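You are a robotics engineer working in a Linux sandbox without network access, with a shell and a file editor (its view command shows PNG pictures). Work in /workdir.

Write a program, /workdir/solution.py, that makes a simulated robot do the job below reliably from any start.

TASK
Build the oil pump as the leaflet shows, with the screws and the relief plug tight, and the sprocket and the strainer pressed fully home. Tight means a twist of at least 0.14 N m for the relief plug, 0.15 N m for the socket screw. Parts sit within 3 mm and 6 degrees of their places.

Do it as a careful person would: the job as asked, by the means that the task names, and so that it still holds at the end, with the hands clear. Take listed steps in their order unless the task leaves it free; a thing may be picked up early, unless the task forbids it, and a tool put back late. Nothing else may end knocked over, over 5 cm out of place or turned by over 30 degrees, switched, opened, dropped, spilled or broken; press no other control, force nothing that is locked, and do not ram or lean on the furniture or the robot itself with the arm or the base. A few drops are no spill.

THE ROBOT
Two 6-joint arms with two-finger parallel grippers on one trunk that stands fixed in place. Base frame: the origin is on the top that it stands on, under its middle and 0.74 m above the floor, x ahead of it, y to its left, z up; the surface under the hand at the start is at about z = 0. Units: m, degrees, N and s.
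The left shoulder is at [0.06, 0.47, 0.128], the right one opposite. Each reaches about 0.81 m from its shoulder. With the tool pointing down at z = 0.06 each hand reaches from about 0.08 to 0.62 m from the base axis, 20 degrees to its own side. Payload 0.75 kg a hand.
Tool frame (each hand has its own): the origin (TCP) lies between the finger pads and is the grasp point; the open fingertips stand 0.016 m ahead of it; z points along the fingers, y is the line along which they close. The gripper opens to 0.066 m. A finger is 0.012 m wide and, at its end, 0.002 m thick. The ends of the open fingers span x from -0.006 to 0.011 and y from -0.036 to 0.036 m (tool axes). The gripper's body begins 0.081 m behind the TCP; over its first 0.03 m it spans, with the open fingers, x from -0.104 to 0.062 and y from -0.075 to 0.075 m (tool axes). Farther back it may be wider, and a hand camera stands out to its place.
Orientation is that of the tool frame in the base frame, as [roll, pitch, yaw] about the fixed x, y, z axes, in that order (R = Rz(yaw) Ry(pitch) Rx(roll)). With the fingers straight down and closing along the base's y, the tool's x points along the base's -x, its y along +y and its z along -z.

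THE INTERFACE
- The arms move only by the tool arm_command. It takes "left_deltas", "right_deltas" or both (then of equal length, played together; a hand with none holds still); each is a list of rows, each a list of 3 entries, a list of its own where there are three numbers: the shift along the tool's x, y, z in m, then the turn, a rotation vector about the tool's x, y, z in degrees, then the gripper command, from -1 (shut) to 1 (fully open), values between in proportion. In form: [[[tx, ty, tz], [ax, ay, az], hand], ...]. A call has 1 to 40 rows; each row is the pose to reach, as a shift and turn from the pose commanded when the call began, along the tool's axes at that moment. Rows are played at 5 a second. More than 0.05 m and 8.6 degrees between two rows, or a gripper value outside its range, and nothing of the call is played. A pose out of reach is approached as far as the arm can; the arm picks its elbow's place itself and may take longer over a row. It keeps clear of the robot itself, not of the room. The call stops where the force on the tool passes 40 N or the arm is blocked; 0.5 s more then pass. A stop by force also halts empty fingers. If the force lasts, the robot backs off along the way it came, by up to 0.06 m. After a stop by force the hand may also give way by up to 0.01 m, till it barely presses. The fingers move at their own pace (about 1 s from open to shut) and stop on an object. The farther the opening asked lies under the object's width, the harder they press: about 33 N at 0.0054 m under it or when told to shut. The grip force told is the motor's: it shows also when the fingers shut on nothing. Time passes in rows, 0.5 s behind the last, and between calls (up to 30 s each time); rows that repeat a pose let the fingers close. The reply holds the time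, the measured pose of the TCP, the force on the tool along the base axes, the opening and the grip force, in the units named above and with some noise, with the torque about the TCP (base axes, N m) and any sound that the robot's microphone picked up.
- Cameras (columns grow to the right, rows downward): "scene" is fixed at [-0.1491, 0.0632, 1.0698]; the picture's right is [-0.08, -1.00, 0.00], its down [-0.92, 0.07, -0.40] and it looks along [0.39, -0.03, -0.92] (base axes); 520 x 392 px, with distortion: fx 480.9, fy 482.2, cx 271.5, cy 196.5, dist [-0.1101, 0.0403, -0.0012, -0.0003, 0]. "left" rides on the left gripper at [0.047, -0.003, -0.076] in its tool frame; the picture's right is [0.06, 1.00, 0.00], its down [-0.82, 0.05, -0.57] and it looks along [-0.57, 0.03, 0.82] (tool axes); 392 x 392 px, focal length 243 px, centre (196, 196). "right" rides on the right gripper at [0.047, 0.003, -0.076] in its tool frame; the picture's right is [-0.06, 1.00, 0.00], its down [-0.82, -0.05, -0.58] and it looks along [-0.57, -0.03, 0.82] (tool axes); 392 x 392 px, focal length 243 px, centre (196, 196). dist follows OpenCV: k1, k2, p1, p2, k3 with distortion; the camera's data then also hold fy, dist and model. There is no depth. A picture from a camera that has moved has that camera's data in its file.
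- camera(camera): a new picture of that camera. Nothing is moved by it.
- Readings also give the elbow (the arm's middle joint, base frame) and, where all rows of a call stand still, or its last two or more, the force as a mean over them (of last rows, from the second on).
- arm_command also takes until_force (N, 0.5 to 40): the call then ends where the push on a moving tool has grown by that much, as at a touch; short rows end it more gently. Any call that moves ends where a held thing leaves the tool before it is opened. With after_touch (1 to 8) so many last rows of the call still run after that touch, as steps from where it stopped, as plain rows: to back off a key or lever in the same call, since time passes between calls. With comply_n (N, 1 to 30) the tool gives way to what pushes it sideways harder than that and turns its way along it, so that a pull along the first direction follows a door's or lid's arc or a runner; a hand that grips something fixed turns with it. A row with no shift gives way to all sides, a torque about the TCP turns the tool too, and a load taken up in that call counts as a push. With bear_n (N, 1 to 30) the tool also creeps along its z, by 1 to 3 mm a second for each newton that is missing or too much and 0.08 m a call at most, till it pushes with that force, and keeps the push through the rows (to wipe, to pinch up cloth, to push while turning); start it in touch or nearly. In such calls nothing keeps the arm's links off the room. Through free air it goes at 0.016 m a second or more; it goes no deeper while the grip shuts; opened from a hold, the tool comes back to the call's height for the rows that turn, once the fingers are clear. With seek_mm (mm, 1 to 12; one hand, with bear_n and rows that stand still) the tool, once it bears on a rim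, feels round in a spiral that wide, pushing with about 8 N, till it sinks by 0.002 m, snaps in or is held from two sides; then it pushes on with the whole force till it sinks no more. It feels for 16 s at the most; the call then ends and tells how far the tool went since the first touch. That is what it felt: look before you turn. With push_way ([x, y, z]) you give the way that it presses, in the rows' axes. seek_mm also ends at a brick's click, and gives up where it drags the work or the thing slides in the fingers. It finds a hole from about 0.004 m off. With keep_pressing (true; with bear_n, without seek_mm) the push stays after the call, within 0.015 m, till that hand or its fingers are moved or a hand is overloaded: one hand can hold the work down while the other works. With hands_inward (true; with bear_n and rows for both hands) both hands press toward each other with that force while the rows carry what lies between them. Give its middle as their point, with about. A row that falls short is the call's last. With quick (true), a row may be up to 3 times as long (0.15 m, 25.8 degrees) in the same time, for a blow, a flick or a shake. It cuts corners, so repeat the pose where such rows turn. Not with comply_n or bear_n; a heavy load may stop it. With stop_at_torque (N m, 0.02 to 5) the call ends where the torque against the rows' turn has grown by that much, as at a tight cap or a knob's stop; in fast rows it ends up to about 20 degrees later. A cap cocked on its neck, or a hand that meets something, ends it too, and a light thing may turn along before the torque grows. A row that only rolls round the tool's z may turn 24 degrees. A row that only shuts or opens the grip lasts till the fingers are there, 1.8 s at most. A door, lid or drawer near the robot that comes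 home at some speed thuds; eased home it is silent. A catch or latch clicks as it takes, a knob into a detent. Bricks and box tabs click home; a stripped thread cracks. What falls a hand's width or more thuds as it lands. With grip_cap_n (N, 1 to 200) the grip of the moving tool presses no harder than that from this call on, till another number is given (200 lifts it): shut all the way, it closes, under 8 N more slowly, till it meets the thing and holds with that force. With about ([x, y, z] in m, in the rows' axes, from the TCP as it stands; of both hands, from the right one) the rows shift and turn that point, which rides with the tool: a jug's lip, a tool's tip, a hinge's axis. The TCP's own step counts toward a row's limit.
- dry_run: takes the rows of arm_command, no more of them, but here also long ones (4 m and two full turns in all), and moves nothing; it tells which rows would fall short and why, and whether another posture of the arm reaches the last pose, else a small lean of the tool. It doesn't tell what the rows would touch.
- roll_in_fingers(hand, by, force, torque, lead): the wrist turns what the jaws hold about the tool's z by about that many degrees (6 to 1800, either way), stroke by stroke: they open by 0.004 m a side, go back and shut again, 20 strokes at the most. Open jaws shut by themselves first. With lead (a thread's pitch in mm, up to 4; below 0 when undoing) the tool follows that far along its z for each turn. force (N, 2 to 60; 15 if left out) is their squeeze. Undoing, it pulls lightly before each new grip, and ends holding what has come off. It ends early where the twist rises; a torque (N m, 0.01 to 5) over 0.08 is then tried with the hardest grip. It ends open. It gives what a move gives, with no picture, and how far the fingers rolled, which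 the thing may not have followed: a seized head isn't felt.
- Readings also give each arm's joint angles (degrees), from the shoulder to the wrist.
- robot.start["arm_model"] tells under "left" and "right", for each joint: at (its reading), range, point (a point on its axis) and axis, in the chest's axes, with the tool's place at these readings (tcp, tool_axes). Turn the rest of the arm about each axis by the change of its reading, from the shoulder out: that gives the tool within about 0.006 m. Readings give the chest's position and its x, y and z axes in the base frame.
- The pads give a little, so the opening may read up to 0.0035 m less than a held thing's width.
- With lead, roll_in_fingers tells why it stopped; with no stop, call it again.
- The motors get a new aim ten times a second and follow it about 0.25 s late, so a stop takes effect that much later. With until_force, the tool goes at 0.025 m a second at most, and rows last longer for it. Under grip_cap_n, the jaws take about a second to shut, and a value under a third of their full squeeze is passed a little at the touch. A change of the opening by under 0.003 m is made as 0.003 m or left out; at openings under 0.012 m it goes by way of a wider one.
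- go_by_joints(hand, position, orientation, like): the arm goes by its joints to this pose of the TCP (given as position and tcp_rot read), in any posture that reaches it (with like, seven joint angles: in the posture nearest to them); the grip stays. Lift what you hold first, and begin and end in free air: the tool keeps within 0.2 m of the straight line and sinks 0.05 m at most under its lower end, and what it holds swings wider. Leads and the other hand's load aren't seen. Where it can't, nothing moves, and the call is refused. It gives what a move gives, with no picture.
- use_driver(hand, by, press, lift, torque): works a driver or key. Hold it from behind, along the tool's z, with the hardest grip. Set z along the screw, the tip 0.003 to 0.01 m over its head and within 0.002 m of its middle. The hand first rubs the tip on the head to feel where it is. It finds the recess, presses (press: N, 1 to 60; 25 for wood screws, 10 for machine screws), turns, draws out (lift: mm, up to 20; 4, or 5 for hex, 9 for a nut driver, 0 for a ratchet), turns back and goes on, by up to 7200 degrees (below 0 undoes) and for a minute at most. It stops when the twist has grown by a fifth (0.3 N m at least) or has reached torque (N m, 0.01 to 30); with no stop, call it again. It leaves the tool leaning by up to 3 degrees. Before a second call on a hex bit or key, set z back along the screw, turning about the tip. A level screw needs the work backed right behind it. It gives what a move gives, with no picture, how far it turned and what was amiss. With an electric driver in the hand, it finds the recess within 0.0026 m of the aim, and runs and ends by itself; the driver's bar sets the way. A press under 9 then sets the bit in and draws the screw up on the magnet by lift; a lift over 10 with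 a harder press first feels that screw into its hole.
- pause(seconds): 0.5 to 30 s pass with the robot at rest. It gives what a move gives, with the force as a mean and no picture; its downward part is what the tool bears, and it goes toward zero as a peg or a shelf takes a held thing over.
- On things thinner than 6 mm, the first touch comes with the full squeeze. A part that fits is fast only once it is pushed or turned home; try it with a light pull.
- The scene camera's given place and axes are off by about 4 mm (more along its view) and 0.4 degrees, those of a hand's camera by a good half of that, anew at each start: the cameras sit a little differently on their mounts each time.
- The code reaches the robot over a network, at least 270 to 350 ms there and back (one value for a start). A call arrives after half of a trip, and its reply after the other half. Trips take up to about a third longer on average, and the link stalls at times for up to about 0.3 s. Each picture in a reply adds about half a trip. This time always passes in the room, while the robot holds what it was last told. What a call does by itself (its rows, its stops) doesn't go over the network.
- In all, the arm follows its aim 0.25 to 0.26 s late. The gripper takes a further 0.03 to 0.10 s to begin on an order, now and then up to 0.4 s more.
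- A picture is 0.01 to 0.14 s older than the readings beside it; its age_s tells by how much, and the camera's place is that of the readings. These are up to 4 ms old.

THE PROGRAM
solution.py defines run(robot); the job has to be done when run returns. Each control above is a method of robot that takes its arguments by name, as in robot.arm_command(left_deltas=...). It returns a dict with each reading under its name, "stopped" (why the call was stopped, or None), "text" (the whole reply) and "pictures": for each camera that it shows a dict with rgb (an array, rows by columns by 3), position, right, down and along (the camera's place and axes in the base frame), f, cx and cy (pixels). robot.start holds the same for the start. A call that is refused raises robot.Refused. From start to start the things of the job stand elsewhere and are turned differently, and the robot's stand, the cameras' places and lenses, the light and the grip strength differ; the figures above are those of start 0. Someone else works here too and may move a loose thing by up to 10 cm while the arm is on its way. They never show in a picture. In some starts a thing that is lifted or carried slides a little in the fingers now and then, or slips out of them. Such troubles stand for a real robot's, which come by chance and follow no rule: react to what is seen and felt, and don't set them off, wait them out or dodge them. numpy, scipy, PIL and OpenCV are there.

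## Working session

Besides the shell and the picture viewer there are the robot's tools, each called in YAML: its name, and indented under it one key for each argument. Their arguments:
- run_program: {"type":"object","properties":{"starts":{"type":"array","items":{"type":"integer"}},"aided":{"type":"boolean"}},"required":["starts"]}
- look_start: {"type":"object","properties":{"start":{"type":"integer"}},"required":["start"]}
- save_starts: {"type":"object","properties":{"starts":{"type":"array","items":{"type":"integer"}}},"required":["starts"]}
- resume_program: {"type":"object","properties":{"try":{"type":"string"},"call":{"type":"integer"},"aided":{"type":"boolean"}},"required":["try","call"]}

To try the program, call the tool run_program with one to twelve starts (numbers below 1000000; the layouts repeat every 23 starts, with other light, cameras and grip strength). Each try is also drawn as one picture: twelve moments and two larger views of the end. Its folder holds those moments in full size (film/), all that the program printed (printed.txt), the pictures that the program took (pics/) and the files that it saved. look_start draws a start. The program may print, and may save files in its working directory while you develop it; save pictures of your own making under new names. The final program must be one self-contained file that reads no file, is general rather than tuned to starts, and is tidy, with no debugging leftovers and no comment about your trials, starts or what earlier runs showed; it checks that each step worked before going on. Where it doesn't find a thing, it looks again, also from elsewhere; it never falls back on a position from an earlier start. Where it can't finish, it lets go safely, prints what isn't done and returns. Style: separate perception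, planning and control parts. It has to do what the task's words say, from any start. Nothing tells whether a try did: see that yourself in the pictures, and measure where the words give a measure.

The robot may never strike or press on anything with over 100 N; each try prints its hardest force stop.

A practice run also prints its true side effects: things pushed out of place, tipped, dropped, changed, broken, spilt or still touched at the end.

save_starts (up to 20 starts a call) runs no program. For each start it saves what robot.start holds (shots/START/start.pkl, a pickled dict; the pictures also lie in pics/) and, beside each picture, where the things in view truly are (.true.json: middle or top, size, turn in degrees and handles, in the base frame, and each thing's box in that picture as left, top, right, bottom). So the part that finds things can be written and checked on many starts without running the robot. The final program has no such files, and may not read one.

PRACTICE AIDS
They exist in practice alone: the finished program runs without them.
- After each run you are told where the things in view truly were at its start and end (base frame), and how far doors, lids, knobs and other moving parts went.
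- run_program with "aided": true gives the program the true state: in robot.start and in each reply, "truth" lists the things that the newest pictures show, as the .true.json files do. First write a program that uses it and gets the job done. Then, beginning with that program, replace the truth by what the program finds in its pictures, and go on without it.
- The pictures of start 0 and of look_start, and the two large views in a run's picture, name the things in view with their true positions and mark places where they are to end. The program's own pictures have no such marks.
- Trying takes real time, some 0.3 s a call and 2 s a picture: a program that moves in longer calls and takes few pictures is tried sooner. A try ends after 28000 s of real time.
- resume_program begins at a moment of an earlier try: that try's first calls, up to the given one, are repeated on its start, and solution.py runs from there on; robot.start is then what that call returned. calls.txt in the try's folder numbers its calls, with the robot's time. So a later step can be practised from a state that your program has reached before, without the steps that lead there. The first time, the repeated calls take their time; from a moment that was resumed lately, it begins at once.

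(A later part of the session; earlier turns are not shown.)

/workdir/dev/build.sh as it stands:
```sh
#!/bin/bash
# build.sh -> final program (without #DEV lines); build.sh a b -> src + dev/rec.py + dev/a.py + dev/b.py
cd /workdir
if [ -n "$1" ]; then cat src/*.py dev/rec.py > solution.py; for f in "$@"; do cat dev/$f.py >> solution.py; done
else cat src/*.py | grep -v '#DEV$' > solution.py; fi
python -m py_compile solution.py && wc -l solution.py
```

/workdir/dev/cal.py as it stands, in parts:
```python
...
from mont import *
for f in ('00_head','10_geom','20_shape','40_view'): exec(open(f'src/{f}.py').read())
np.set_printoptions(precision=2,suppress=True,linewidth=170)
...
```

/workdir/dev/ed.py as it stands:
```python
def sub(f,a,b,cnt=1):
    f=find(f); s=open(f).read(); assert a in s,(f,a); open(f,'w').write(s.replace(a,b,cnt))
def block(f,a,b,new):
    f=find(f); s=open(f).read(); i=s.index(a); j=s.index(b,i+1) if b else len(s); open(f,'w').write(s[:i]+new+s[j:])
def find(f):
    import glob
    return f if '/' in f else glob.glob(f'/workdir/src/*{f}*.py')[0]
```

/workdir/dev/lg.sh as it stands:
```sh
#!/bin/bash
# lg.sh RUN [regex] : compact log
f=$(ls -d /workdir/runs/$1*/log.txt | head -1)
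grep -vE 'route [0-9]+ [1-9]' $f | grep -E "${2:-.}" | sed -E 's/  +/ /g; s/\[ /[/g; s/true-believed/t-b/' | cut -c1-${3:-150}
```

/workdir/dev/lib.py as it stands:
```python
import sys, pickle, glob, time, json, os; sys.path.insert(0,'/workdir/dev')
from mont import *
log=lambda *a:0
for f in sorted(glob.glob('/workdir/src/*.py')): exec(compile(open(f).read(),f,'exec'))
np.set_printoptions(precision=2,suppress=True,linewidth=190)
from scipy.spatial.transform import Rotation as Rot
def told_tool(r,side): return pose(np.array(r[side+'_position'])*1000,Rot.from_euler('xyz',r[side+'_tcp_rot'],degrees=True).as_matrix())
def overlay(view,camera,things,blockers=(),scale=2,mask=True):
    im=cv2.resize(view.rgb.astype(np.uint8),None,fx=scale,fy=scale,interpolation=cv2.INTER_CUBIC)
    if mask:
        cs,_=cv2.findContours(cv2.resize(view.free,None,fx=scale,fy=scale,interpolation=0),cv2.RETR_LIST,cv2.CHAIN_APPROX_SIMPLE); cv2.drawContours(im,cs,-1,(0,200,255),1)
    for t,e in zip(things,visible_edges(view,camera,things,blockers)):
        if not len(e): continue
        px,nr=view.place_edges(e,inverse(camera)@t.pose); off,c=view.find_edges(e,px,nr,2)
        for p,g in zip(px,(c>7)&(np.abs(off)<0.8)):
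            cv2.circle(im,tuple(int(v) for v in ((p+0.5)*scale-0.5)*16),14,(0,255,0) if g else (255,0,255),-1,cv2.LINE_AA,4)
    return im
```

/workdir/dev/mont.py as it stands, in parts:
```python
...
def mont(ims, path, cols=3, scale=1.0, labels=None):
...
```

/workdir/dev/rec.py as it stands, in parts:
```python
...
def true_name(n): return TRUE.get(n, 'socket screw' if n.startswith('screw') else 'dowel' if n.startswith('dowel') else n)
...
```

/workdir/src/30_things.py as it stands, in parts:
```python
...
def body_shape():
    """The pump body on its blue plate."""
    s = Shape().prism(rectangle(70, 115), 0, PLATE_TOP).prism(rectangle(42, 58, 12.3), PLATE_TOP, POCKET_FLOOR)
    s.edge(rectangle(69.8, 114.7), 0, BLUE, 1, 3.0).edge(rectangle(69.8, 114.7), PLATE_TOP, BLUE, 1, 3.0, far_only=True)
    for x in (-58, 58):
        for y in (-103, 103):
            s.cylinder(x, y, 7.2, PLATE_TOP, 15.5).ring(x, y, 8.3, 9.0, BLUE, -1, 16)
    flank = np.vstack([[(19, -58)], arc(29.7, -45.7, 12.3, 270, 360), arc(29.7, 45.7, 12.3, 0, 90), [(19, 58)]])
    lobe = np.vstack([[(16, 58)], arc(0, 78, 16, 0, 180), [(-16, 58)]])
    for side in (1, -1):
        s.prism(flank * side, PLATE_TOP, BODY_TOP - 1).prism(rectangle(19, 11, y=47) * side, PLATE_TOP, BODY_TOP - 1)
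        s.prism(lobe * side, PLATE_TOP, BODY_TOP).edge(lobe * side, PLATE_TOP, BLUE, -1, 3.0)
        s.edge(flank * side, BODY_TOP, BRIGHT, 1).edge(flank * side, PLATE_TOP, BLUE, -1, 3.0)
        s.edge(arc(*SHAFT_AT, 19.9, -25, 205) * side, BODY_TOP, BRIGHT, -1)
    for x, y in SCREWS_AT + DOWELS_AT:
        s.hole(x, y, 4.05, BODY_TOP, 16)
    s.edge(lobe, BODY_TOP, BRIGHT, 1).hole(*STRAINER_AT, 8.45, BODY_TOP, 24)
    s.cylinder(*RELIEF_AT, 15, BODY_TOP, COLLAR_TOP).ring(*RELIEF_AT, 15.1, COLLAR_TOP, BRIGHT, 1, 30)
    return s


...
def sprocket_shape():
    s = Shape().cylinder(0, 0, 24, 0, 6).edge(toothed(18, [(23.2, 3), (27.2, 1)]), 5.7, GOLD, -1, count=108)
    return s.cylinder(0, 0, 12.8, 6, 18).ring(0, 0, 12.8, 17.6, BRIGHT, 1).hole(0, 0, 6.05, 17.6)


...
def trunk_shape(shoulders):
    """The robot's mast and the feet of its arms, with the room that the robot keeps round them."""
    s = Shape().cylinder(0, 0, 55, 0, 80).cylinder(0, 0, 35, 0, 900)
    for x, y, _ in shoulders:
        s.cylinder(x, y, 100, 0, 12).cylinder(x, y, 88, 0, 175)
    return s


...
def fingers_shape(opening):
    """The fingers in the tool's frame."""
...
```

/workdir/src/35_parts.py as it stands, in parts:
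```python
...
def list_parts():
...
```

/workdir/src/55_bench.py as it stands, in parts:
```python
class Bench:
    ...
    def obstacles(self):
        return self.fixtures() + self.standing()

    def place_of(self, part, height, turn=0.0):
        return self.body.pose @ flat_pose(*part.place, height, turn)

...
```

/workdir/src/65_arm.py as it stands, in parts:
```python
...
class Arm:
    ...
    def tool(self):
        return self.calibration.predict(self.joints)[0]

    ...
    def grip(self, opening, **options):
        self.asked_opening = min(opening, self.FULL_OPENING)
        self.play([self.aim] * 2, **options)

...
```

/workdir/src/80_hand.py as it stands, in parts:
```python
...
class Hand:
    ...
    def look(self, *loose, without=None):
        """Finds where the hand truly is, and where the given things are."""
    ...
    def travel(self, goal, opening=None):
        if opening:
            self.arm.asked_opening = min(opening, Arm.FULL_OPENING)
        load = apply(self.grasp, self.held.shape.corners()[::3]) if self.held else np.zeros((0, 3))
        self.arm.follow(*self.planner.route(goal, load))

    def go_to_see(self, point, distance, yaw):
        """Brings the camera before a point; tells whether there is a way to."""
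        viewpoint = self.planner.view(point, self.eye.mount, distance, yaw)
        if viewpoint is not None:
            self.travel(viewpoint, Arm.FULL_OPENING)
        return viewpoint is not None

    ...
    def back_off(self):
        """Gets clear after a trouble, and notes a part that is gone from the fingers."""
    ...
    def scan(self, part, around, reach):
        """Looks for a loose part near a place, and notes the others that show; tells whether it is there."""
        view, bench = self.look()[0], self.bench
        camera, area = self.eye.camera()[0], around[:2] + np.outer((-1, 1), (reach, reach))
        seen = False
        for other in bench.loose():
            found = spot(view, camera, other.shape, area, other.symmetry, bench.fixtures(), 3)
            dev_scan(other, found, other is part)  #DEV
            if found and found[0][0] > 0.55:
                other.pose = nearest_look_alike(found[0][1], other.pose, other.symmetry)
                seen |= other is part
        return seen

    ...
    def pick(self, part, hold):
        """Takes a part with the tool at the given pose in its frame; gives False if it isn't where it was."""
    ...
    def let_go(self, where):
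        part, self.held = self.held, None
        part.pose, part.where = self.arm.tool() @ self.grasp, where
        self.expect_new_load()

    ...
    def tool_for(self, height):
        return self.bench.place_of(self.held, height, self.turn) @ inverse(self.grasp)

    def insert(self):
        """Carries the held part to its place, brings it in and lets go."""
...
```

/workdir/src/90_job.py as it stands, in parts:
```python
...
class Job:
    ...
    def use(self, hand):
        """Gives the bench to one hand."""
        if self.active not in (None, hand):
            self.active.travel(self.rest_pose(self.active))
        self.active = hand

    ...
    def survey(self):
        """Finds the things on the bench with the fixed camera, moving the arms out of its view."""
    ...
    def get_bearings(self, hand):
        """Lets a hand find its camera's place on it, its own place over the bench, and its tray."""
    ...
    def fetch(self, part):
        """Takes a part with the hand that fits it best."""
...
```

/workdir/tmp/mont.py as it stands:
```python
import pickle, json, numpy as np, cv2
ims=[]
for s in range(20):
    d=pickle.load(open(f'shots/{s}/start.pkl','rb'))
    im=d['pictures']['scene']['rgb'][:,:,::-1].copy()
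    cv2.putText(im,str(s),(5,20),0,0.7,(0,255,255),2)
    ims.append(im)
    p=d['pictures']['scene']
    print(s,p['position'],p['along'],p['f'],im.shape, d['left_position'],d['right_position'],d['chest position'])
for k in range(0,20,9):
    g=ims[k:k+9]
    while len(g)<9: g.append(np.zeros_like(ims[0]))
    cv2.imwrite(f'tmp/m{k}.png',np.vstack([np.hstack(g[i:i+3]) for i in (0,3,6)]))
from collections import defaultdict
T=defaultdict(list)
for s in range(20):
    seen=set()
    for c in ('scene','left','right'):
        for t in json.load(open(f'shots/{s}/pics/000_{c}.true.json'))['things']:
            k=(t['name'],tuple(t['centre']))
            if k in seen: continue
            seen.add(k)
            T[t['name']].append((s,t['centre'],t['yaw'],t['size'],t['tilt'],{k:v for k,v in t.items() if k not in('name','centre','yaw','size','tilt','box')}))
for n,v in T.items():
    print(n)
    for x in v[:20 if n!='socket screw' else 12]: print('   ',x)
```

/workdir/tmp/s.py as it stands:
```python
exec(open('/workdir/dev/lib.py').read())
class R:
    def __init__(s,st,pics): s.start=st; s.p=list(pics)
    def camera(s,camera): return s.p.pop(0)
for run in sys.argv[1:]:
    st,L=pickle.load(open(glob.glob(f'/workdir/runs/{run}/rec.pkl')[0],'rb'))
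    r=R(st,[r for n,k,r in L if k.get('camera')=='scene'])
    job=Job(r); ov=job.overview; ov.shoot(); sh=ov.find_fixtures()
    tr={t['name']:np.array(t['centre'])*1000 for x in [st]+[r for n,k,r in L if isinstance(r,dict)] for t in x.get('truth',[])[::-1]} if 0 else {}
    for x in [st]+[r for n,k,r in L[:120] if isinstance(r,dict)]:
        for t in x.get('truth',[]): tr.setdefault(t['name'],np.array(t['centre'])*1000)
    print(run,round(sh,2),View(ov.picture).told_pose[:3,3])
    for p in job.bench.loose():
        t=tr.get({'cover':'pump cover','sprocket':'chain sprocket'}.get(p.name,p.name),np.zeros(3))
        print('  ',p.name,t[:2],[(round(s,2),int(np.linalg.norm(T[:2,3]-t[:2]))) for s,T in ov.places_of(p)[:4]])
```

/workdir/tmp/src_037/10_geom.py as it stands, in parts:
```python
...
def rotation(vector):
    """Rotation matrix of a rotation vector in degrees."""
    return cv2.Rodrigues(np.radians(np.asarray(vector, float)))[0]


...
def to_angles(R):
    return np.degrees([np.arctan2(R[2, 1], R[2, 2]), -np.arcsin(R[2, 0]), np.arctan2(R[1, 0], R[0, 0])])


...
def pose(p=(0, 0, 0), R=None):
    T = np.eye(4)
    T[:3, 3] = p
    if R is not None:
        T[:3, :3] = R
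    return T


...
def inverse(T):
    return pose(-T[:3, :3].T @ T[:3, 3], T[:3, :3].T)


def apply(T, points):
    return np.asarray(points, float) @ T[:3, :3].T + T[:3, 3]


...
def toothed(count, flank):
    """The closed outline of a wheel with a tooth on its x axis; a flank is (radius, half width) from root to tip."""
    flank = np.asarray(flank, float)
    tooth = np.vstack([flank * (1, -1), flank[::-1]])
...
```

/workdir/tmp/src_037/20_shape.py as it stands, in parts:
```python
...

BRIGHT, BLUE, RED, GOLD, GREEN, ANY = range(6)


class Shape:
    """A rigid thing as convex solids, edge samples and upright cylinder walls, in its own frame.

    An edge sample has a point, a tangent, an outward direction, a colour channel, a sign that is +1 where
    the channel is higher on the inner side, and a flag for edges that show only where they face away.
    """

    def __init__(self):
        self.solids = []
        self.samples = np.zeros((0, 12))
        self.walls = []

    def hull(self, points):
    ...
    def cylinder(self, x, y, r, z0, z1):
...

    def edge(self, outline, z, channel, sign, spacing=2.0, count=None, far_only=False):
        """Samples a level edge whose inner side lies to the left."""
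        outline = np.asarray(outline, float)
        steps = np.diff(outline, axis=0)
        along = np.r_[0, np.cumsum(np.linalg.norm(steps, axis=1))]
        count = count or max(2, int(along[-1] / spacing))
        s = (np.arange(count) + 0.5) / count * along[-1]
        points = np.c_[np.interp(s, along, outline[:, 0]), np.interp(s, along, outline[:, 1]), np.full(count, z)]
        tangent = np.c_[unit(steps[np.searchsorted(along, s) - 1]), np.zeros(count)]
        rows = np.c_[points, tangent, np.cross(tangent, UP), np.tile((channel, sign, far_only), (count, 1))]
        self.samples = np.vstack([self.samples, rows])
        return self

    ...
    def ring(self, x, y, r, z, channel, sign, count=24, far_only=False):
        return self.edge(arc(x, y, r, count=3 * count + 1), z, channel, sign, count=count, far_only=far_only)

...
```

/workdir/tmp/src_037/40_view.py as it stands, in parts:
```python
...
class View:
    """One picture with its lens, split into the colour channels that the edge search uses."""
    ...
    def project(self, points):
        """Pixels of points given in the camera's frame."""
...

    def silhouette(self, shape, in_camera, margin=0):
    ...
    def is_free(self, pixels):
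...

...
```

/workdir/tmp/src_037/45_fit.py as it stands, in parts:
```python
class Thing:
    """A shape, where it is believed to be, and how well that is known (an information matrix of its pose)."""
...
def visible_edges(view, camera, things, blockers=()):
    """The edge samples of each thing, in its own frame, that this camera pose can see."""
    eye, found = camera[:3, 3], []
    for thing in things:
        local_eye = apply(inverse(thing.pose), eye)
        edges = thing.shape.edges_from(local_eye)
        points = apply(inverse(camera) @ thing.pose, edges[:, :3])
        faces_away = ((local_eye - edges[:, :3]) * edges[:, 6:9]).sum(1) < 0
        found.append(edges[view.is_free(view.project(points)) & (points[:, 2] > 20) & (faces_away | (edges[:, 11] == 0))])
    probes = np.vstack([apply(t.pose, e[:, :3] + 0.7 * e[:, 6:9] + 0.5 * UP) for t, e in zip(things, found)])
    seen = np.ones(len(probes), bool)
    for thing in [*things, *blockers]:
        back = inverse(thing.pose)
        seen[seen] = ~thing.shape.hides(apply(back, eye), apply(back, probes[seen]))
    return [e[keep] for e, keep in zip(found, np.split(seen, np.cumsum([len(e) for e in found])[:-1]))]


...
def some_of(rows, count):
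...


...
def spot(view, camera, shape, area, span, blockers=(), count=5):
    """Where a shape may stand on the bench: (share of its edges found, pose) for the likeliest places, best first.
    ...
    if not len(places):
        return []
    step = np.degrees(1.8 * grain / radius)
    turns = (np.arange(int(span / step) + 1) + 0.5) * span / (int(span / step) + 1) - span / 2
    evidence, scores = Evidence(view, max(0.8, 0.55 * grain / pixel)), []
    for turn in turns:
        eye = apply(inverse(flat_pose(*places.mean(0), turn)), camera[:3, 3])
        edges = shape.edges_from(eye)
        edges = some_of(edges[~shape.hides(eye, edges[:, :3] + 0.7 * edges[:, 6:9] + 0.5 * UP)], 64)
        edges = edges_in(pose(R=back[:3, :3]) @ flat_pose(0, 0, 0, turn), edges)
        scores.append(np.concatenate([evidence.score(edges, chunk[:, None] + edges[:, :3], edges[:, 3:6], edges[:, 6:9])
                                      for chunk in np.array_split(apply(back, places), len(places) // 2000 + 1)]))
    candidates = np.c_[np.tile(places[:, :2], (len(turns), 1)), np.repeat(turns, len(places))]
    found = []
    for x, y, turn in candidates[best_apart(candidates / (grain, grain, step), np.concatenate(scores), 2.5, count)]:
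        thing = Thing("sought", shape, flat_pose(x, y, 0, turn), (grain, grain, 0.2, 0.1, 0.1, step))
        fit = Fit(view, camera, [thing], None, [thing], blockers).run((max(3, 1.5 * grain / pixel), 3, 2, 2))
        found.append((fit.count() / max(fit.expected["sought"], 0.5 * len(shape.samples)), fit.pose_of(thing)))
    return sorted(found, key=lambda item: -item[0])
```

run_program:
  starts: [5,1]
  aided: true

```text
start 5: the program ran to its end; ended at 2540 s after 1137 calls; force stops 0; side effects: none; picture: runs/039_start5/film.png
truly, at the start (base frame, m): idler pin middle [0.25, 0.245, 0.023], turned -90.0 degrees; drive gear middle [0.25, 0.299, 0.05], turned -90.0 degrees; idler gear middle [0.06, 0.337, 0.012], turned -66.0 degrees; relief piston middle [0.225, -0.154, 0.015], turned -90.0 degrees; relief spring middle [0.225, -0.19, 0.015], turned -90.0 degrees; pump cover middle [0.333, 0.437, 0.014], turned -97.0 degrees; shaft seal middle [0.008, -0.17, 0.005], turned -128.0 degrees; relief plug middle [0.175, -0.228, 0.019], turned -90.0 degrees; chain sprocket middle [0.251, -0.352, 0.009], turned -124.0 degrees; oil strainer middle [0.16, 0.3, 0.044], turned -90.0 degrees; socket screw middle [0.157, -0.19, 0.018], turned -90.0 degrees; socket screw middle [0.157, -0.154, 0.018], turned -90.0 degrees; socket screw middle [0.191, -0.19, 0.018], turned -90.0 degrees; socket screw middle [0.191, -0.154, 0.018], turned -90.0 degrees; hex key middle [0.257, -0.228, 0.07], turned -90.0 degrees; leaflet middle [0.437, 0.118, 0.133], turned -82.0 degrees
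truly, at the end (base frame, m): drive gear middle [0.205, 0.06, 0.06], turned -120.0 degrees; pump cover middle [0.205, 0.045, 0.066], turned -90.0 degrees; shaft seal middle [0.205, 0.061, 0.084], turned 68.0 degrees; relief plug middle [0.205, -0.033, 0.068], turned 149.0 degrees; chain sprocket middle [0.251, -0.352, 0.009], turned -124.0 degrees; oil strainer middle [0.16, 0.3, 0.044], turned -90.0 degrees; socket screw middle [0.176, 0.09, 0.056], turned 110.0 degrees; socket screw middle [0.234, 0.09, 0.056], turned 49.0 degrees; socket screw middle [0.234, 0.0, 0.056], turned -33.0 degrees; socket screw middle [0.176, 0.0, 0.056], turned -124.0 degrees; hex key middle [0.257, -0.228, 0.07], turned -90.0 degrees; leaflet middle [0.437, 0.118, 0.133], turned -82.0 degrees
trouble: the left arm was stopped: stopped in row 24 (left hand): the arm was blocked (arm near the robot's body); the commanded pose is now the measured one
trouble: the sprocket is nowhere to be seen
trouble: the sprocket is nowhere to be seen
trouble: the sprocket is nowhere to be seen
trouble: the sprocket is nowhere to be seen
trouble: the sprocket is nowhere to be seen
trouble: the sprocket is nowhere to be seen
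Not done: fit the sprocket; fit the strainer

start 1: the program ran to its end; ended at 1093 s after 390 calls; force stops 0; side effects: none; picture: runs/039_start1/film.png
truly, at the start (base frame, m): idler pin middle [0.3, 0.295, 0.023], turned -90.0 degrees; drive gear middle [0.3, 0.349, 0.05], turned -90.0 degrees; idler gear middle [0.238, 0.421, 0.012], turned -77.0 degrees; relief piston middle [0.275, -0.104, 0.015], turned -90.0 degrees; relief spring middle [0.275, -0.14, 0.015], turned -90.0 degrees; pump cover middle [0.349, 0.493, 0.014], turned -82.0 degrees; shaft seal middle [0.087, -0.115, 0.005], turned -97.0 degrees; relief plug middle [0.225, -0.178, 0.019], turned -90.0 degrees; chain sprocket middle [0.249, -0.295, 0.009], turned -56.0 degrees; oil strainer middle [0.21, 0.35, 0.044], turned -90.0 degrees; socket screw middle [0.207, -0.14, 0.018], turned -90.0 degrees; socket screw middle [0.207, -0.104, 0.018], turned -90.0 degrees; socket screw middle [0.241, -0.14, 0.018], turned -90.0 degrees; socket screw middle [0.241, -0.104, 0.018], turned -90.0 degrees; hex key middle [0.307, -0.178, 0.07], turned -90.0 degrees; leaflet middle [0.491, 0.159, 0.133], turned -75.0 degrees
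truly, at the end (base frame, m): idler pin middle [0.255, 0.079, 0.033], turned -91.0 degrees; drive gear middle [0.279, 0.206, 0.018], turned -1.0 degrees; idler gear middle [0.238, 0.421, 0.012], turned -77.0 degrees; relief piston middle [0.275, -0.104, 0.015], turned -90.0 degrees; relief spring middle [0.275, -0.14, 0.015], turned -90.0 degrees; pump cover middle [0.349, 0.493, 0.014], turned -82.0 degrees; shaft seal middle [0.087, -0.115, 0.005], turned -97.0 degrees; relief plug middle [0.225, -0.178, 0.019], turned -90.0 degrees; chain sprocket middle [0.249, -0.295, 0.009], turned -56.0 degrees; oil strainer middle [0.21, 0.35, 0.044], turned -90.0 degrees; socket screw middle [0.207, -0.14, 0.018], turned -90.0 degrees; socket screw middle [0.207, -0.104, 0.018], turned -90.0 degrees; socket screw middle [0.241, -0.14, 0.018], turned -90.0 degrees; socket screw middle [0.241, -0.104, 0.018], turned -90.0 degrees; hex key middle [0.307, -0.178, 0.07], turned -90.0 degrees; leaflet middle [0.491, 0.159, 0.133], turned -75.0 degrees
trouble: the left arm was stopped: stopped in row 11 (left hand): the held thing left the tool; the commanded pose is now the measured one
trouble: the drive gear is nowhere to be seen
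trouble: the drive gear is nowhere to be seen
trouble: the drive gear is nowhere to be seen
trouble: the drive gear is nowhere to be seen
trouble: the drive gear is nowhere to be seen
Not done: fit the drive gear; fit the idler gear; fit the dowel 1; fit the dowel 2; fit the relief piston; fit the relief spring; fit the relief plug; tighten the relief plug; fit the cover; fit the screw 1; fit the screw 2; fit the screw 3; fit the screw 4; tighten the screw 1; tighten the screw 2; tighten the screw 3; tighten the screw 4; fit the shaft seal; fit the sprocket; fit the strainer
```

```bash
cd /workdir; dev/lg.sh 039_start1 . 200 | awk '$1>=56 && $1<=76'; python - <<'E'
exec(open('dev/lib.py').read())
st,L=pickle.load(open('runs/039_start1/rec.pkl','rb'))
for i in range(64,74):
    n,k,r=L[i]
    if 'left_position' in r: print(i,n[:6],len(k.get('left_deltas',[])),r['clock'],np.array(r['left_position'])*1000,r['left_tcp_rot'],r['left_opening'],r['left_finger_force'],r.get('heard'),[(t['centre'],t['tilt']) for t in r.get('truth',[]) if t['name']=='drive gear'])
E
ls runs/039_start1/film
```

```text
 56 114 line_up 7 [-0.05 0.14 0. -0.63 -0.29 0.71]
 57 116 dipped 27.0 [-0.48 0.19 -6.65 1.52 0.76 -0.78] F [-0.1 0.2 -1.4] open 10.6
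 58 118 lowered 16 [-0.14 -0.32 -0.48 -0.04 -0.02 -0.03] F [-1.9 2.6 -2.6] open 10.6
 62 123 look#14 (0.9, 363) [-0.41 0.63 -0.09 0.1 -0. 0.01] 
 62 123 measured idler pin [(0.78, 0.3), (0.76, 1.1), (0.77, 2.0), (0.53, 11.9)] t-b [-0.08 0.15 0.17] yaw -91.0 (-0.0) tilt 0 z [0.014, 0.051]
 62 123 CHECKPOINT 4 fit the idler pin call 62
 62 123 drive gear left cost 0.0 hold [180. -0. -120.] turn 240.0
 64 128 look#15 (0.88, 398) [0.44 -0.87 -0.22 -0.16 -0.1 -0.11] 
 66 131 look#16 (0.82, 315) [-0.25 0.07 -0.26 -0.04 0.03 0.05] 
 66 131 line_up 0 [0.06 0.66 0. 0.03 0.42 0.11]
 69 137 line_up 2 [-0.21 -0.05 0. -0.41 -0.1 -0.1 ]
 70 139 gripped drive gear 11.2 moved [0.03 0.71 0.09 -0.16 0.01 0.03]
 74 148 ! left {} stopped in row 11 (left hand): the held thing left the tool; the commanded pose is now the measured one stopped in row 11 (left hand): the held thing left the tool; the commanded pos
 75 149 TROUBLE the left arm was stopped: stopped in row 11 (left hand): the held thing left the tool; the commanded pose is now the measured one ['fit', 'insert', 'travel', 'follow', 'play']
64 arm_co 8 130.6 [299.8 344.5 116.5] [-179.7, 2.5, 151.4] 0.0256 0.0 None [([0.3, 0.349, 0.05], 0)]
66 arm_co 8 133.8 [299.8 344.3  93.5] [-179.5, 2.1, 151.6] 0.0256 0.1 None [([0.3, 0.349, 0.05], 0)]
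67 arm_co 4 135.5 [300.6 345.   93.7] [-179.8, 2.2, 151.6] 0.0256 0.1 None [([0.3, 0.349, 0.05], 0)]
68 arm_co 4 137.1 [300.  345.4  92.5] [-179.9, 1.8, 151.7] 0.0256 0.0 None [([0.3, 0.349, 0.05], 0)]
69 arm_co 2 138.7 [299.8 345.   92.6] [-179.7, 1.8, 151.7] 0.0112 32.9 None [([0.3, 0.349, 0.05], 0)]
70 go_by_ 0 139.8 [299.8 345.   92.6] [-179.7, 1.8, 151.7] 0.0112 33.0 None [([0.3, 0.349, 0.05], 0)]
71 arm_co 8 142.2 [300.9 343.7 110.5] [-179.7, 2.0, 151.8] 0.0113 33.0 None [([0.3, 0.35, 0.05], 0)]
72 arm_co 7 144.4 [301.2 343.9 136.3] [-179.7, 2.0, 151.6] 0.0112 33.1 None [([0.3, 0.35, 0.076], 0)]
73 arm_co 22 148.2 [300.3 218.7 196.7] [-179.1, 2.2, 135.7] 0.0 25.8 None [([0.279, 0.206, 0.018], 90)]
00_0s.png
01_45s.png
02_84s.png
03_144s.png
04_209s.png
05_293s.png
06_394s.png
07_547s.png
08_716s.png
09_863s.png
10_974s.png
11_1093s.png
```

```bash
cd /workdir && dev/lg.sh 039_start5 'TROUBLE|TWIST|OVER|wound|off its' 150 | head -48; dev/lg.sh 039_start5 'scan sprocket' 110 | awk '$1>700' | sed 's/t-b.*//' | head -5
```

```text
 95 189 TROUBLE the left arm was stopped: stopped in row 24 (left hand): the arm was blocked (arm near the robot's body); the commanded pose is now th
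 168 347 OVER dowel 1 0.68
 211 445 OVER dowel 2 0.51
 348 724 wound [0.26 0.53] open 23.1 walked [0.28 0.12 0.14]
 351 730 TWIST relief plug 0.4
 556 1153 wound [0.02 -0.08 -0.05 0.01 0.16 0.27 0.26] open 10.9 walked [1.13 1.24 0.33]
 559 1158 TWIST screw 1 0.27
 626 1305 wound [0.24 0.28] open 10.5 walked [0.17 0.38 0. ]
 629 1310 TWIST screw 2 0.26
 698 1452 wound [-0.03 0.03 0.18 0.24 0.25 0.21 0.2 0.19 0.18 0.09 0.06 0.08 0.02 -0.02 -0.03] open 10.9 walked [3.57 1.74 0.14]
 701 1457 TWIST screw 3 0.25
 781 1622 wound [0.17 0.15 0.1 -0.01 0.05 -0.07 -0.08 0.02 0.16 0.26 0.28] open 11.2 walked [3.21 1.69 0.3 ]
 784 1627 TWIST screw 4 0.27
 826 1723 OVER shaft seal 0.12
 873 1845 TROUBLE the sprocket is nowhere to be seen ['fit', 'fetch', 'find']
 924 1978 TROUBLE the sprocket is nowhere to be seen ['fit', 'fetch', 'find']
 975 2111 TROUBLE the sprocket is nowhere to be seen ['fit', 'fetch', 'find']
1028 2251 TROUBLE the sprocket is nowhere to be seen ['fit', 'fetch', 'find']
1081 2391 TROUBLE the sprocket is nowhere to be seen ['fit', 'fetch', 'find']
1134 2531 TROUBLE the sprocket is nowhere to be seen ['fit', 'fetch', 'find']
 830 1733 scan sprocket [0.49, 0.11, 0.08] [252.36 -355.02] 
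 832 1736 scan sprocket [0.08, 0.06, 0.05] [484.41 -281.57] 
 835 1745 scan sprocket [0.11, 0.08, 0.07] [93.02 296.26] 
 837 1754 scan sprocket [0.16, 0.12, 0.1] [134.87 -42.95] 
 840 1761 scan sprocket [0.1, 0.06, 0.03] [534.88 -82.26] 
```

```bash
cd /workdir && dev/lg.sh 039_start5 . 130 | awk '$1>=88 && $1<=104'; grep -E 'route' runs/039_start5/log.txt | awk '$1>=90 && $1<=100'; python - <<'E'
exec(open('dev/lib.py').read())
st,L=pickle.load(open('runs/039_start5/rec.pkl','rb'))
for i in range(90,99):
    n,k,r=L[i]
    if 'left_position' in r: print(i,n[:6],len(k.get('left_deltas',[])),np.array(r['left_position'])*1000,r['left_tcp_rot'],r['left_joint angles'],r['left_ft_force'])
n,k,r=L[93]; T0=told_tool([x for _,_,x in L[:93] if 'left_position' in x][-1],'left')
for j,(a,b,c) in enumerate(k['left_deltas']):
    if j>15: T=T0@pose(np.array(a)*1000,rotation(b)); print(j+1,T[:3,3].round(),to_angles(T[:3,:3]).round())
E
grep -B1 'scan sprocket' runs/039_start5/log.txt | awk '$1==830' | cut -c1-100
```

```text
 88 173 dipped 27.0 [-0.41 1.68 -5.35 0.97 0.31 -0.85] F [0.7 -3.9 -1.5] open 11.2
 89 175 lowered 16 [-0.34 0.52 -0.9 0.17 0.13 0.01] F [0.3 -2.2 -2.9] open 11.2
 93 181 look#22 (0.94, 533) [0.08 -0.06 -0.12 -0.09 -0.09 0.02] 
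 93 181 measured drive gear [(0.9, 0.9), (0.92, 1.7), (0.91, 2.5), (0.91, 3.3), (0.86, 4.1), (0.36, 18.6), (0.29, 23.5)] t-b [-0.0
 93 181 CHECKPOINT 5 fit the drive gear call 93
 93 181 idler gear left cost 5.35 hold [180. -14. 30.] turn 419.86
 94 188 ! left {} stopped in row 24 (left hand): the arm was blocked (arm near the robot's body); the commanded pose is now the me
 95 189 TROUBLE the left arm was stopped: stopped in row 24 (left hand): the arm was blocked (arm near the robot's body); the comm
 97 194 idler gear left cost 5.52 hold [180. -14. 110.] turn 339.86
 99 201 look#23 (0.94, 260) [-1.17 0.95 0.85 0.16 0.1 0.1 ] 
 99 201 scan idler gear [0.99, 0.13, 0.12] [59.86 338.2 ] t-b [1.76 -1.96 0.16] yaw -66.0 (14.2) tilt 0 z [0.0, 0.024]
 101 205 look#24 (0.82, 241) [-0.32 0.24 0.02 -0.01 -0.01 0.03] 
 101 205 idler gear 0.95 147 [-0.25 -0.02 0.01 0. 0. 0.13] z 0.0 t-b [2.01 -1.94 0.15] yaw -66.0 (14.4) tilt 0 z [0.0, 0.024]
 102 207 line_up 1 [0.24 -1.06 0. -0.21 0.08 -0.25]
 104 211 line_up 1 [-0.5 0.19 0. 0.19 0.04 -0.19]
  93    181     route 10 1.04
  97    194     route 13 7.06
90 arm_co 2 [210.8  61.3 101. ] [176.5, -2.4, 103.7] [71.4, 19.6, 0.0, 88.0, -3.8, 74.6, -3.9] [0.4, -2.7, -0.5]
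91 arm_co 13 [211.5  61.2 152.5] [176.3, -2.2, 104.2] [71.4, 17.3, 0.0, 81.4, -3.9, 83.3, -3.9] [1.1, -0.4, -0.9]
93 arm_co 26 [ 69.7 332.7 114.8] [177.8, -17.7, 43.4] [102.9, -30.4, 0.0, 142.3, -11.7, 81.9, -31.0] [0.5, -1.7, -4.0]
94 go_by_ 0 [ 69.7 332.5 115.5] [177.7, -17.6, 43.4] [102.9, -30.5, 0.0, 142.3, -11.7, 82.0, -31.0] [0.7, -0.6, -0.3]
95 go_by_ 0 [ 69.7 332.5 115.6] [177.7, -17.6, 43.4] [103.0, -30.5, 0.0, 142.2, -11.7, 82.1, -31.0] [0.7, 2.4, -2.4]
96 arm_co 13 [ 69.8 332.2 182. ] [177.4, -17.4, 44.3] [102.8, -34.4, 0.0, 131.5, -11.7, 96.2, -33.2] [0.0, 0.8, -2.2]
97 arm_co 30 [ 73.  335.8  80.2] [176.2, -13.8, 122.5] [81.4, -25.6, 0.0, 145.7, 2.2, 74.1, 22.5] [-0.7, 1.2, 1.0]
17 [ 69. 332. 191.] [178. -17.  43.]
18 [ 69. 331. 189.] [179. -18.  44.]
19 [ 69. 332. 167.] [179. -18.  44.]
20 [ 69. 332. 146.] [179. -18.  43.]
21 [ 69. 333. 124.] [179. -18.  43.]
22 [ 69. 333. 102.] [179. -18.  43.]
23 [ 68. 334.  79.] [179. -18.  42.]
24 [ 68. 334.  79.] [179. -18.  42.]
25 [ 68. 334.  79.] [179. -18.  42.]
26 [ 68. 332.  81.] [179. -17.  42.]
 830   1733   look#126 (0.97, 36) [-0.07 -0.21 -0.11  0.    0.08 -0.07] 
 830   1733   scan sprocket [0.49, 0.11, 0.08] [ 252.36 -355.02] true-believed [ 0.06  2.2  -0.35] y
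```

```bash
cd /workdir
python - <<'E'
exec(open('dev/lib.py').read())
ims=[]
SH={p.name:p.shape for p in list_parts()}
for run,idx in (('039_start5',[126]),('037_start0',None),('037_start1',None)):
    L=pickle.load(open(f'runs/{run}/log.pkl','rb'))
    if idx is None:
        idx=[i for i,l in enumerate(L) if l[0]=='look' and any(n=='sprocket' for n,T in l[6])][:1]
    for i in idx:
        tag,side,r,cam,M,op,th,held=L[i]; v=View(r['pictures'][side]); v.free=1-v.silhouette(fingers_shape(op),inverse(M),3)
        c=(252,-355) if i==126 else dict(th)['sprocket'][:2,3]
        s,T=spot(v,cam,SH['sprocket'],np.array(c)+np.outer((-1,1),(20,20)),20)[0]; print(s)
        px=v.project(apply(inverse(cam),T[:3,3])); sc=4 if i==126 else 2; w=160
        a=overlay(v,cam,[Thing('s',SH['sprocket'],T)],scale=sc,mask=False); b=cv2.resize(v.rgb.astype(np.uint8),None,fx=sc,fy=sc,interpolation=cv2.INTER_CUBIC)
        x,y=np.maximum(np.int32(px*sc)-w,0); ims+=[a[y:y+2*w,x:x+2*w]]+([b[y:y+2*w,x:x+2*w]] if i==126 else [])
mont(ims,'tmp/a.png',3,1,['']*len(ims))
E
```

```text
0.4868421052631579
0.616
```

View /workdir/tmp/a.png

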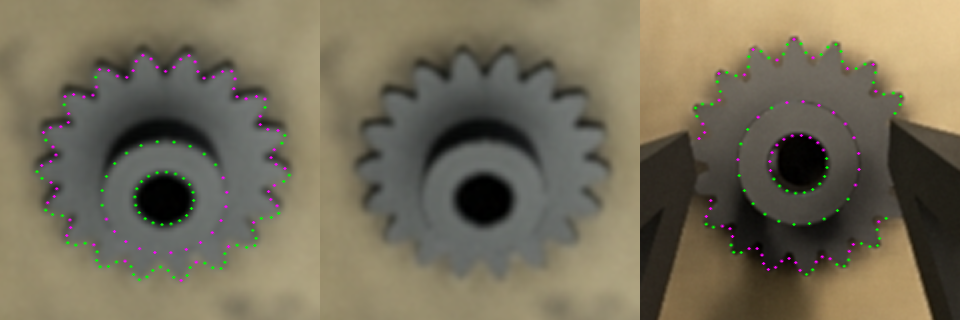

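```bash
cd /workdir
python - <<'E'
import sys,re; sys.path.insert(0,'/workdir/dev')
from ed import *
sub('20_shape','BRIGHT, BLUE, RED, GOLD, GREEN, ANY = range(6)','BRIGHT, BLUE, RED, GOLD, GREEN, ANY = range(6)\nNEAR_SIDE, ALL_ROUND, FAR_SIDE = -1, 0, 1')
sub('20_shape','and a flag for edges that show only where they face away.','and the side of the thing, as seen, on which it shows.')
for f in ('20_shape','30_things'):
    p=find(f); s=open(p).read()
    s=s.replace('far_only=False','shows=ALL_ROUND').replace('far_only=True','shows=FAR_SIDE').replace('far_only=far_only','shows=shows').replace('sign, far_only)','sign, shows)')
    open(p,'w').write(s)
block('45_fit','        faces_away =','    probes =','''        shows = ((local_eye - edges[:, :3]) * edges[:, 6:9]).sum(1) * edges[:, 11] <= 0
        found.append(edges[view.is_free(view.project(points)) & (points[:, 2] > 20) & shows])
''')
sub('45_fit','''        edges = some_of(edges[~shape.hides''','''        edges = edges[((eye - edges[:, :3]) * edges[:, 6:9]).sum(1) * edges[:, 11] <= 0]
        edges = some_of(edges[~shape.hides''')
block('30_things','    s = Shape().cylinder(0, 0, 24, 0, 6)','    return s.cylinder(0, 0, 12.8','''    s, teeth = Shape().cylinder(0, 0, 24, 0, 6), toothed(18, [(23.2, 3), (27.2, 1)])
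    s.edge(teeth, 5.7, GOLD, -1, count=108, shows=FAR_SIDE).edge(teeth, 0.3, GOLD, -1, count=108, shows=NEAR_SIDE)
''')
sub('30_things','.ring(0, 0, 12.8, 17.6, BRIGHT, 1)','.ring(0, 0, 12.8, 17.6, BRIGHT, 1, shows=NEAR_SIDE)')
sub('30_things','.cylinder(x, y, 88, 0, 175)','.cylinder(x, y, 97, 0, 195)')
sub('45_fit','0.5 * len(shape.samples)','0.35 * len(shape.samples)')
sub('80_hand','found[0][0] > 0.55','found[0][0] > 0.5')
E
python - <<'E'
exec(open('/workdir/dev/lib.py').read())
L=pickle.load(open('/workdir/runs/039_start5/log.pkl','rb'))
tag,side,r,cam,M,op,th,held=L[126]; v=View(r['pictures'][side]); v.free=1-v.silhouette(fingers_shape(op),inverse(M),3)
print([(round(s,2),T[:2,3].round()) for s,T in spot(v,cam,sprocket_shape(),np.array((252,-355))+np.outer((-1,1),(160,160)),20)[:3]])
E
python tmp/s.py 037_start1 037_start2 037_start5 037_start6 | grep -E 'sprock|idler'
cat > dev/e3.py <<'E'
def experiment(robot):
    job = Job(robot); job.survey(); b = job.bench; rng = np.random.default_rng(int(abs(robot.start['pictures']['scene']['position'][1]) * 1e4)); data = []
    for hand in job.hands: job.get_bearings(hand)
    for name in ('idler pin', 'drive gear', 'dowel 1', 'strainer', 'idler gear', 'cover', 'relief piston', 'relief spring', 'relief plug', 'screw 1', 'screw 2', 'shaft seal', 'sprocket'):
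        part = b.part(name)
        try:
            if name == 'idler gear': b.part('drive gear').pose = b.place_of(b.part('drive gear'), 14)
            job.fetch(part); hand = job.active; a = hand.arm.tool(); goal = hand.tool_for(part.mouths[0] + 25)
            f = rng.uniform(0.15, 0.7); at = a[:3, 3] * (1 - f) + goal[:3, 3] * f; at[2] = max(goal[2, 3], 125)
            hand.travel(pose(at, a[:3, :3])); p0 = apply(hand.arm.tool() @ hand.grasp, (0, 0, 0)); others = [np.array(t['centre']) * 1000 for t in robot.log[-1][2]['truth'] if t['name'] == true_name(name)]
            hand.let_go('gone'); part.pose = None; hand.arm.grip(66); robot.pause(seconds=3); r = robot.camera(camera='scene')
            ts = [t for t in r['truth'] if t['name'] == true_name(name)]; ts = [t for t in ts if len(ts) == 1 or not others or min(np.linalg.norm(np.array(t['centre']) * 1000 - o) for o in others) > 4]
            if not ts: ts = [t for t in robot.camera(camera=hand.side)['truth'] if t['name'] == true_name(name)]
            if not ts: log('DROP', name, 'not seen'); continue
            c = apply(inverse(DEV['shift']), np.array(ts[0]['centre']) * 1000)
            log('DROP', name, p0, 'rolled', np.linalg.norm((c - p0)[:2]), 'at', c, 'tilt', ts[0]['tilt'], hand.arm.sounds[-1])
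            hand = job.hands[int(c[1] < b.body.pose[1, 3] - 80)]; job.use(hand); o = c - hand.arm.chain.points[1]
            for d in (200, 140):
                if hand.go_to_see(c, d, np.degrees(np.arctan2(o[1], o[0]))):
                    view, fit = hand.look(); r = robot.log[-1][2]
                    data.append(dict(name=name, pic=r['pictures'][hand.side], cam=hand.eye.camera()[0], mount=hand.eye.mount, opening=hand.arm.opening, centre=c, truth=ts[0], all=r['truth'], shift=DEV['shift'], things=[(t.name, t.pose) for t in b.obstacles()], d=d))
        except Trouble as t: log('TROUBLE', name, t); job.active.back_off()
    pickle.dump(data, open('drops.pkl', 'wb'))
E
dev/build.sh e3
```

```text
[(0.63, array([ 252., -355.])), (0.13, array([ 252., -351.])), (0.08, array([ 238., -363.]))]
   idler gear [238. 421.] [(0.92, 3), (0.42, 122), (0.32, 103), (0.28, 523)]
   sprocket [ 249. -295.] [(0.57, 6), (0.3, 719), (0.25, 936), (0.2, 739)]
   idler gear [ 97. 317.] [(0.86, 6), (0.53, 11), (0.33, 290), (0.31, 543)]
   sprocket [ 252. -278.] [(0.51, 9), (0.37, 813), (0.24, 611), (0.22, 736)]
   idler gear [ 60. 337.] [(0.81, 0), (0.79, 1), (0.42, 328), (0.42, 304)]
   sprocket [ 251. -352.] [(0.3, 742), (0.27, 831), (0.26, 743), (0.23, 831)]
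   idler gear [189. 471.] [(0.98, 11), (0.38, 335), (0.3, 518), (0.3, 494)]
   sprocket [ 304. -313.] [(0.67, 17), (0.57, 18), (0.56, 15), (0.51, 20)]
2102 solution.py
```

run_program:
  starts: [7,11]
  aided: true

```text
start 7: the program ran to its end; ended at 525 s after 247 calls; force stops 0; side effects: none; picture: runs/040_start7/film.png
truly, at the start (base frame, m): idler pin middle [0.3, 0.295, 0.023], turned -90.0 degrees; drive gear middle [0.3, 0.349, 0.05], turned -90.0 degrees; idler gear middle [0.08, 0.327, 0.012], turned -55.0 degrees; relief piston middle [0.275, -0.104, 0.015], turned -90.0 degrees; relief spring middle [0.275, -0.14, 0.015], turned -90.0 degrees; shaft seal middle [0.097, -0.188, 0.005], turned -55.0 degrees; relief plug middle [0.225, -0.178, 0.019], turned -90.0 degrees; chain sprocket middle [0.167, -0.314, 0.009], turned -101.0 degrees; oil strainer middle [0.21, 0.35, 0.044], turned -90.0 degrees; socket screw middle [0.207, -0.14, 0.018], turned -90.0 degrees; socket screw middle [0.207, -0.104, 0.018], turned -90.0 degrees; socket screw middle [0.241, -0.14, 0.018], turned -90.0 degrees; socket screw middle [0.241, -0.104, 0.018], turned -90.0 degrees; hex key middle [0.307, -0.178, 0.07], turned -90.0 degrees; leaflet middle [0.527, 0.108, 0.133], turned -82.0 degrees
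truly, at the end (base frame, m): idler pin middle [0.198, 0.249, 0.006], turned -80.0 degrees; drive gear middle [0.261, 0.208, 0.017], turned 46.0 degrees; idler gear middle [0.11, 0.348, 0.012], turned 90.0 degrees; relief piston middle [0.227, -0.085, 0.022], turned -90.0 degrees; relief spring middle [0.303, -0.018, 0.014], turned -153.0 degrees; pump cover middle [0.332, 0.216, 0.025], turned -172.0 degrees; shaft seal middle [0.116, -0.186, 0.005], turned -52.0 degrees; dowel middle [0.185, 0.259, 0.004], turned 97.0 degrees; relief plug middle [0.176, -0.026, 0.011], turned -120.0 degrees; chain sprocket middle [0.167, -0.314, 0.009], turned -101.0 degrees; oil strainer middle [0.233, 0.296, 0.032], turned -66.0 degrees; socket screw middle [0.207, -0.14, 0.018], turned -90.0 degrees; socket screw middle [0.204, -0.035, 0.005], turned 51.0 degrees; socket screw middle [0.241, -0.142, 0.018], turned -90.0 degrees; socket screw middle [0.23, 0.004, 0.013], turned -164.0 degrees; hex key middle [0.307, -0.178, 0.07], turned -90.0 degrees

start 11: the program ran to its end; ended at 560 s after 270 calls; force stops 0; side effects: none; picture: runs/040_start11/film.png
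truly, at the start (base frame, m): idler pin middle [0.25, 0.245, 0.023], turned -90.0 degrees; drive gear middle [0.25, 0.299, 0.05], turned -90.0 degrees; idler gear middle [0.081, 0.341, 0.012], turned -53.0 degrees; relief piston middle [0.225, -0.154, 0.015], turned -90.0 degrees; relief spring middle [0.225, -0.19, 0.015], turned -90.0 degrees; pump cover middle [0.367, 0.373, 0.014], turned -126.0 degrees; shaft seal middle [0.103, -0.206, 0.005], turned -120.0 degrees; relief plug middle [0.175, -0.228, 0.019], turned -90.0 degrees; chain sprocket middle [0.245, -0.343, 0.009], turned -104.0 degrees; oil strainer middle [0.16, 0.3, 0.044], turned -90.0 degrees; socket screw middle [0.157, -0.19, 0.018], turned -90.0 degrees; socket screw middle [0.157, -0.154, 0.018], turned -90.0 degrees; socket screw middle [0.191, -0.19, 0.018], turned -90.0 degrees; socket screw middle [0.191, -0.154, 0.018], turned -90.0 degrees; hex key middle [0.257, -0.228, 0.07], turned -90.0 degrees
truly, at the end (base frame, m): idler pin middle [0.361, 0.073, 0.006], turned -29.0 degrees; drive gear middle [0.239, 0.155, 0.018], turned -171.0 degrees; idler gear middle [0.014, 0.252, 0.018], turned -112.0 degrees; relief piston middle [0.298, -0.125, 0.007], turned 105.0 degrees; relief spring middle [0.221, -0.141, 0.026], turned -91.0 degrees; pump cover middle [0.334, 0.315, 0.021], turned -122.0 degrees; shaft seal middle [0.045, -0.139, 0.005], turned -125.0 degrees; relief plug middle [0.19, -0.12, 0.01], turned 92.0 degrees; chain sprocket middle [0.223, -0.086, 0.009], turned 178.0 degrees; oil strainer middle [0.144, 0.162, 0.017], turned 125.0 degrees; socket screw middle [0.157, -0.19, 0.018], turned -90.0 degrees; socket screw middle [0.194, -0.036, 0.078], turned -89.0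 degrees; socket screw middle [0.191, -0.19, 0.018], turned -90.0 degrees; socket screw middle [0.181, -0.06, 0.022], turned -92.0 degrees; hex key middle [0.257, -0.228, 0.07], turned -90.0 degrees; leaflet middle [0.46, 0.018, 0.133], turned -106.0 degrees
```

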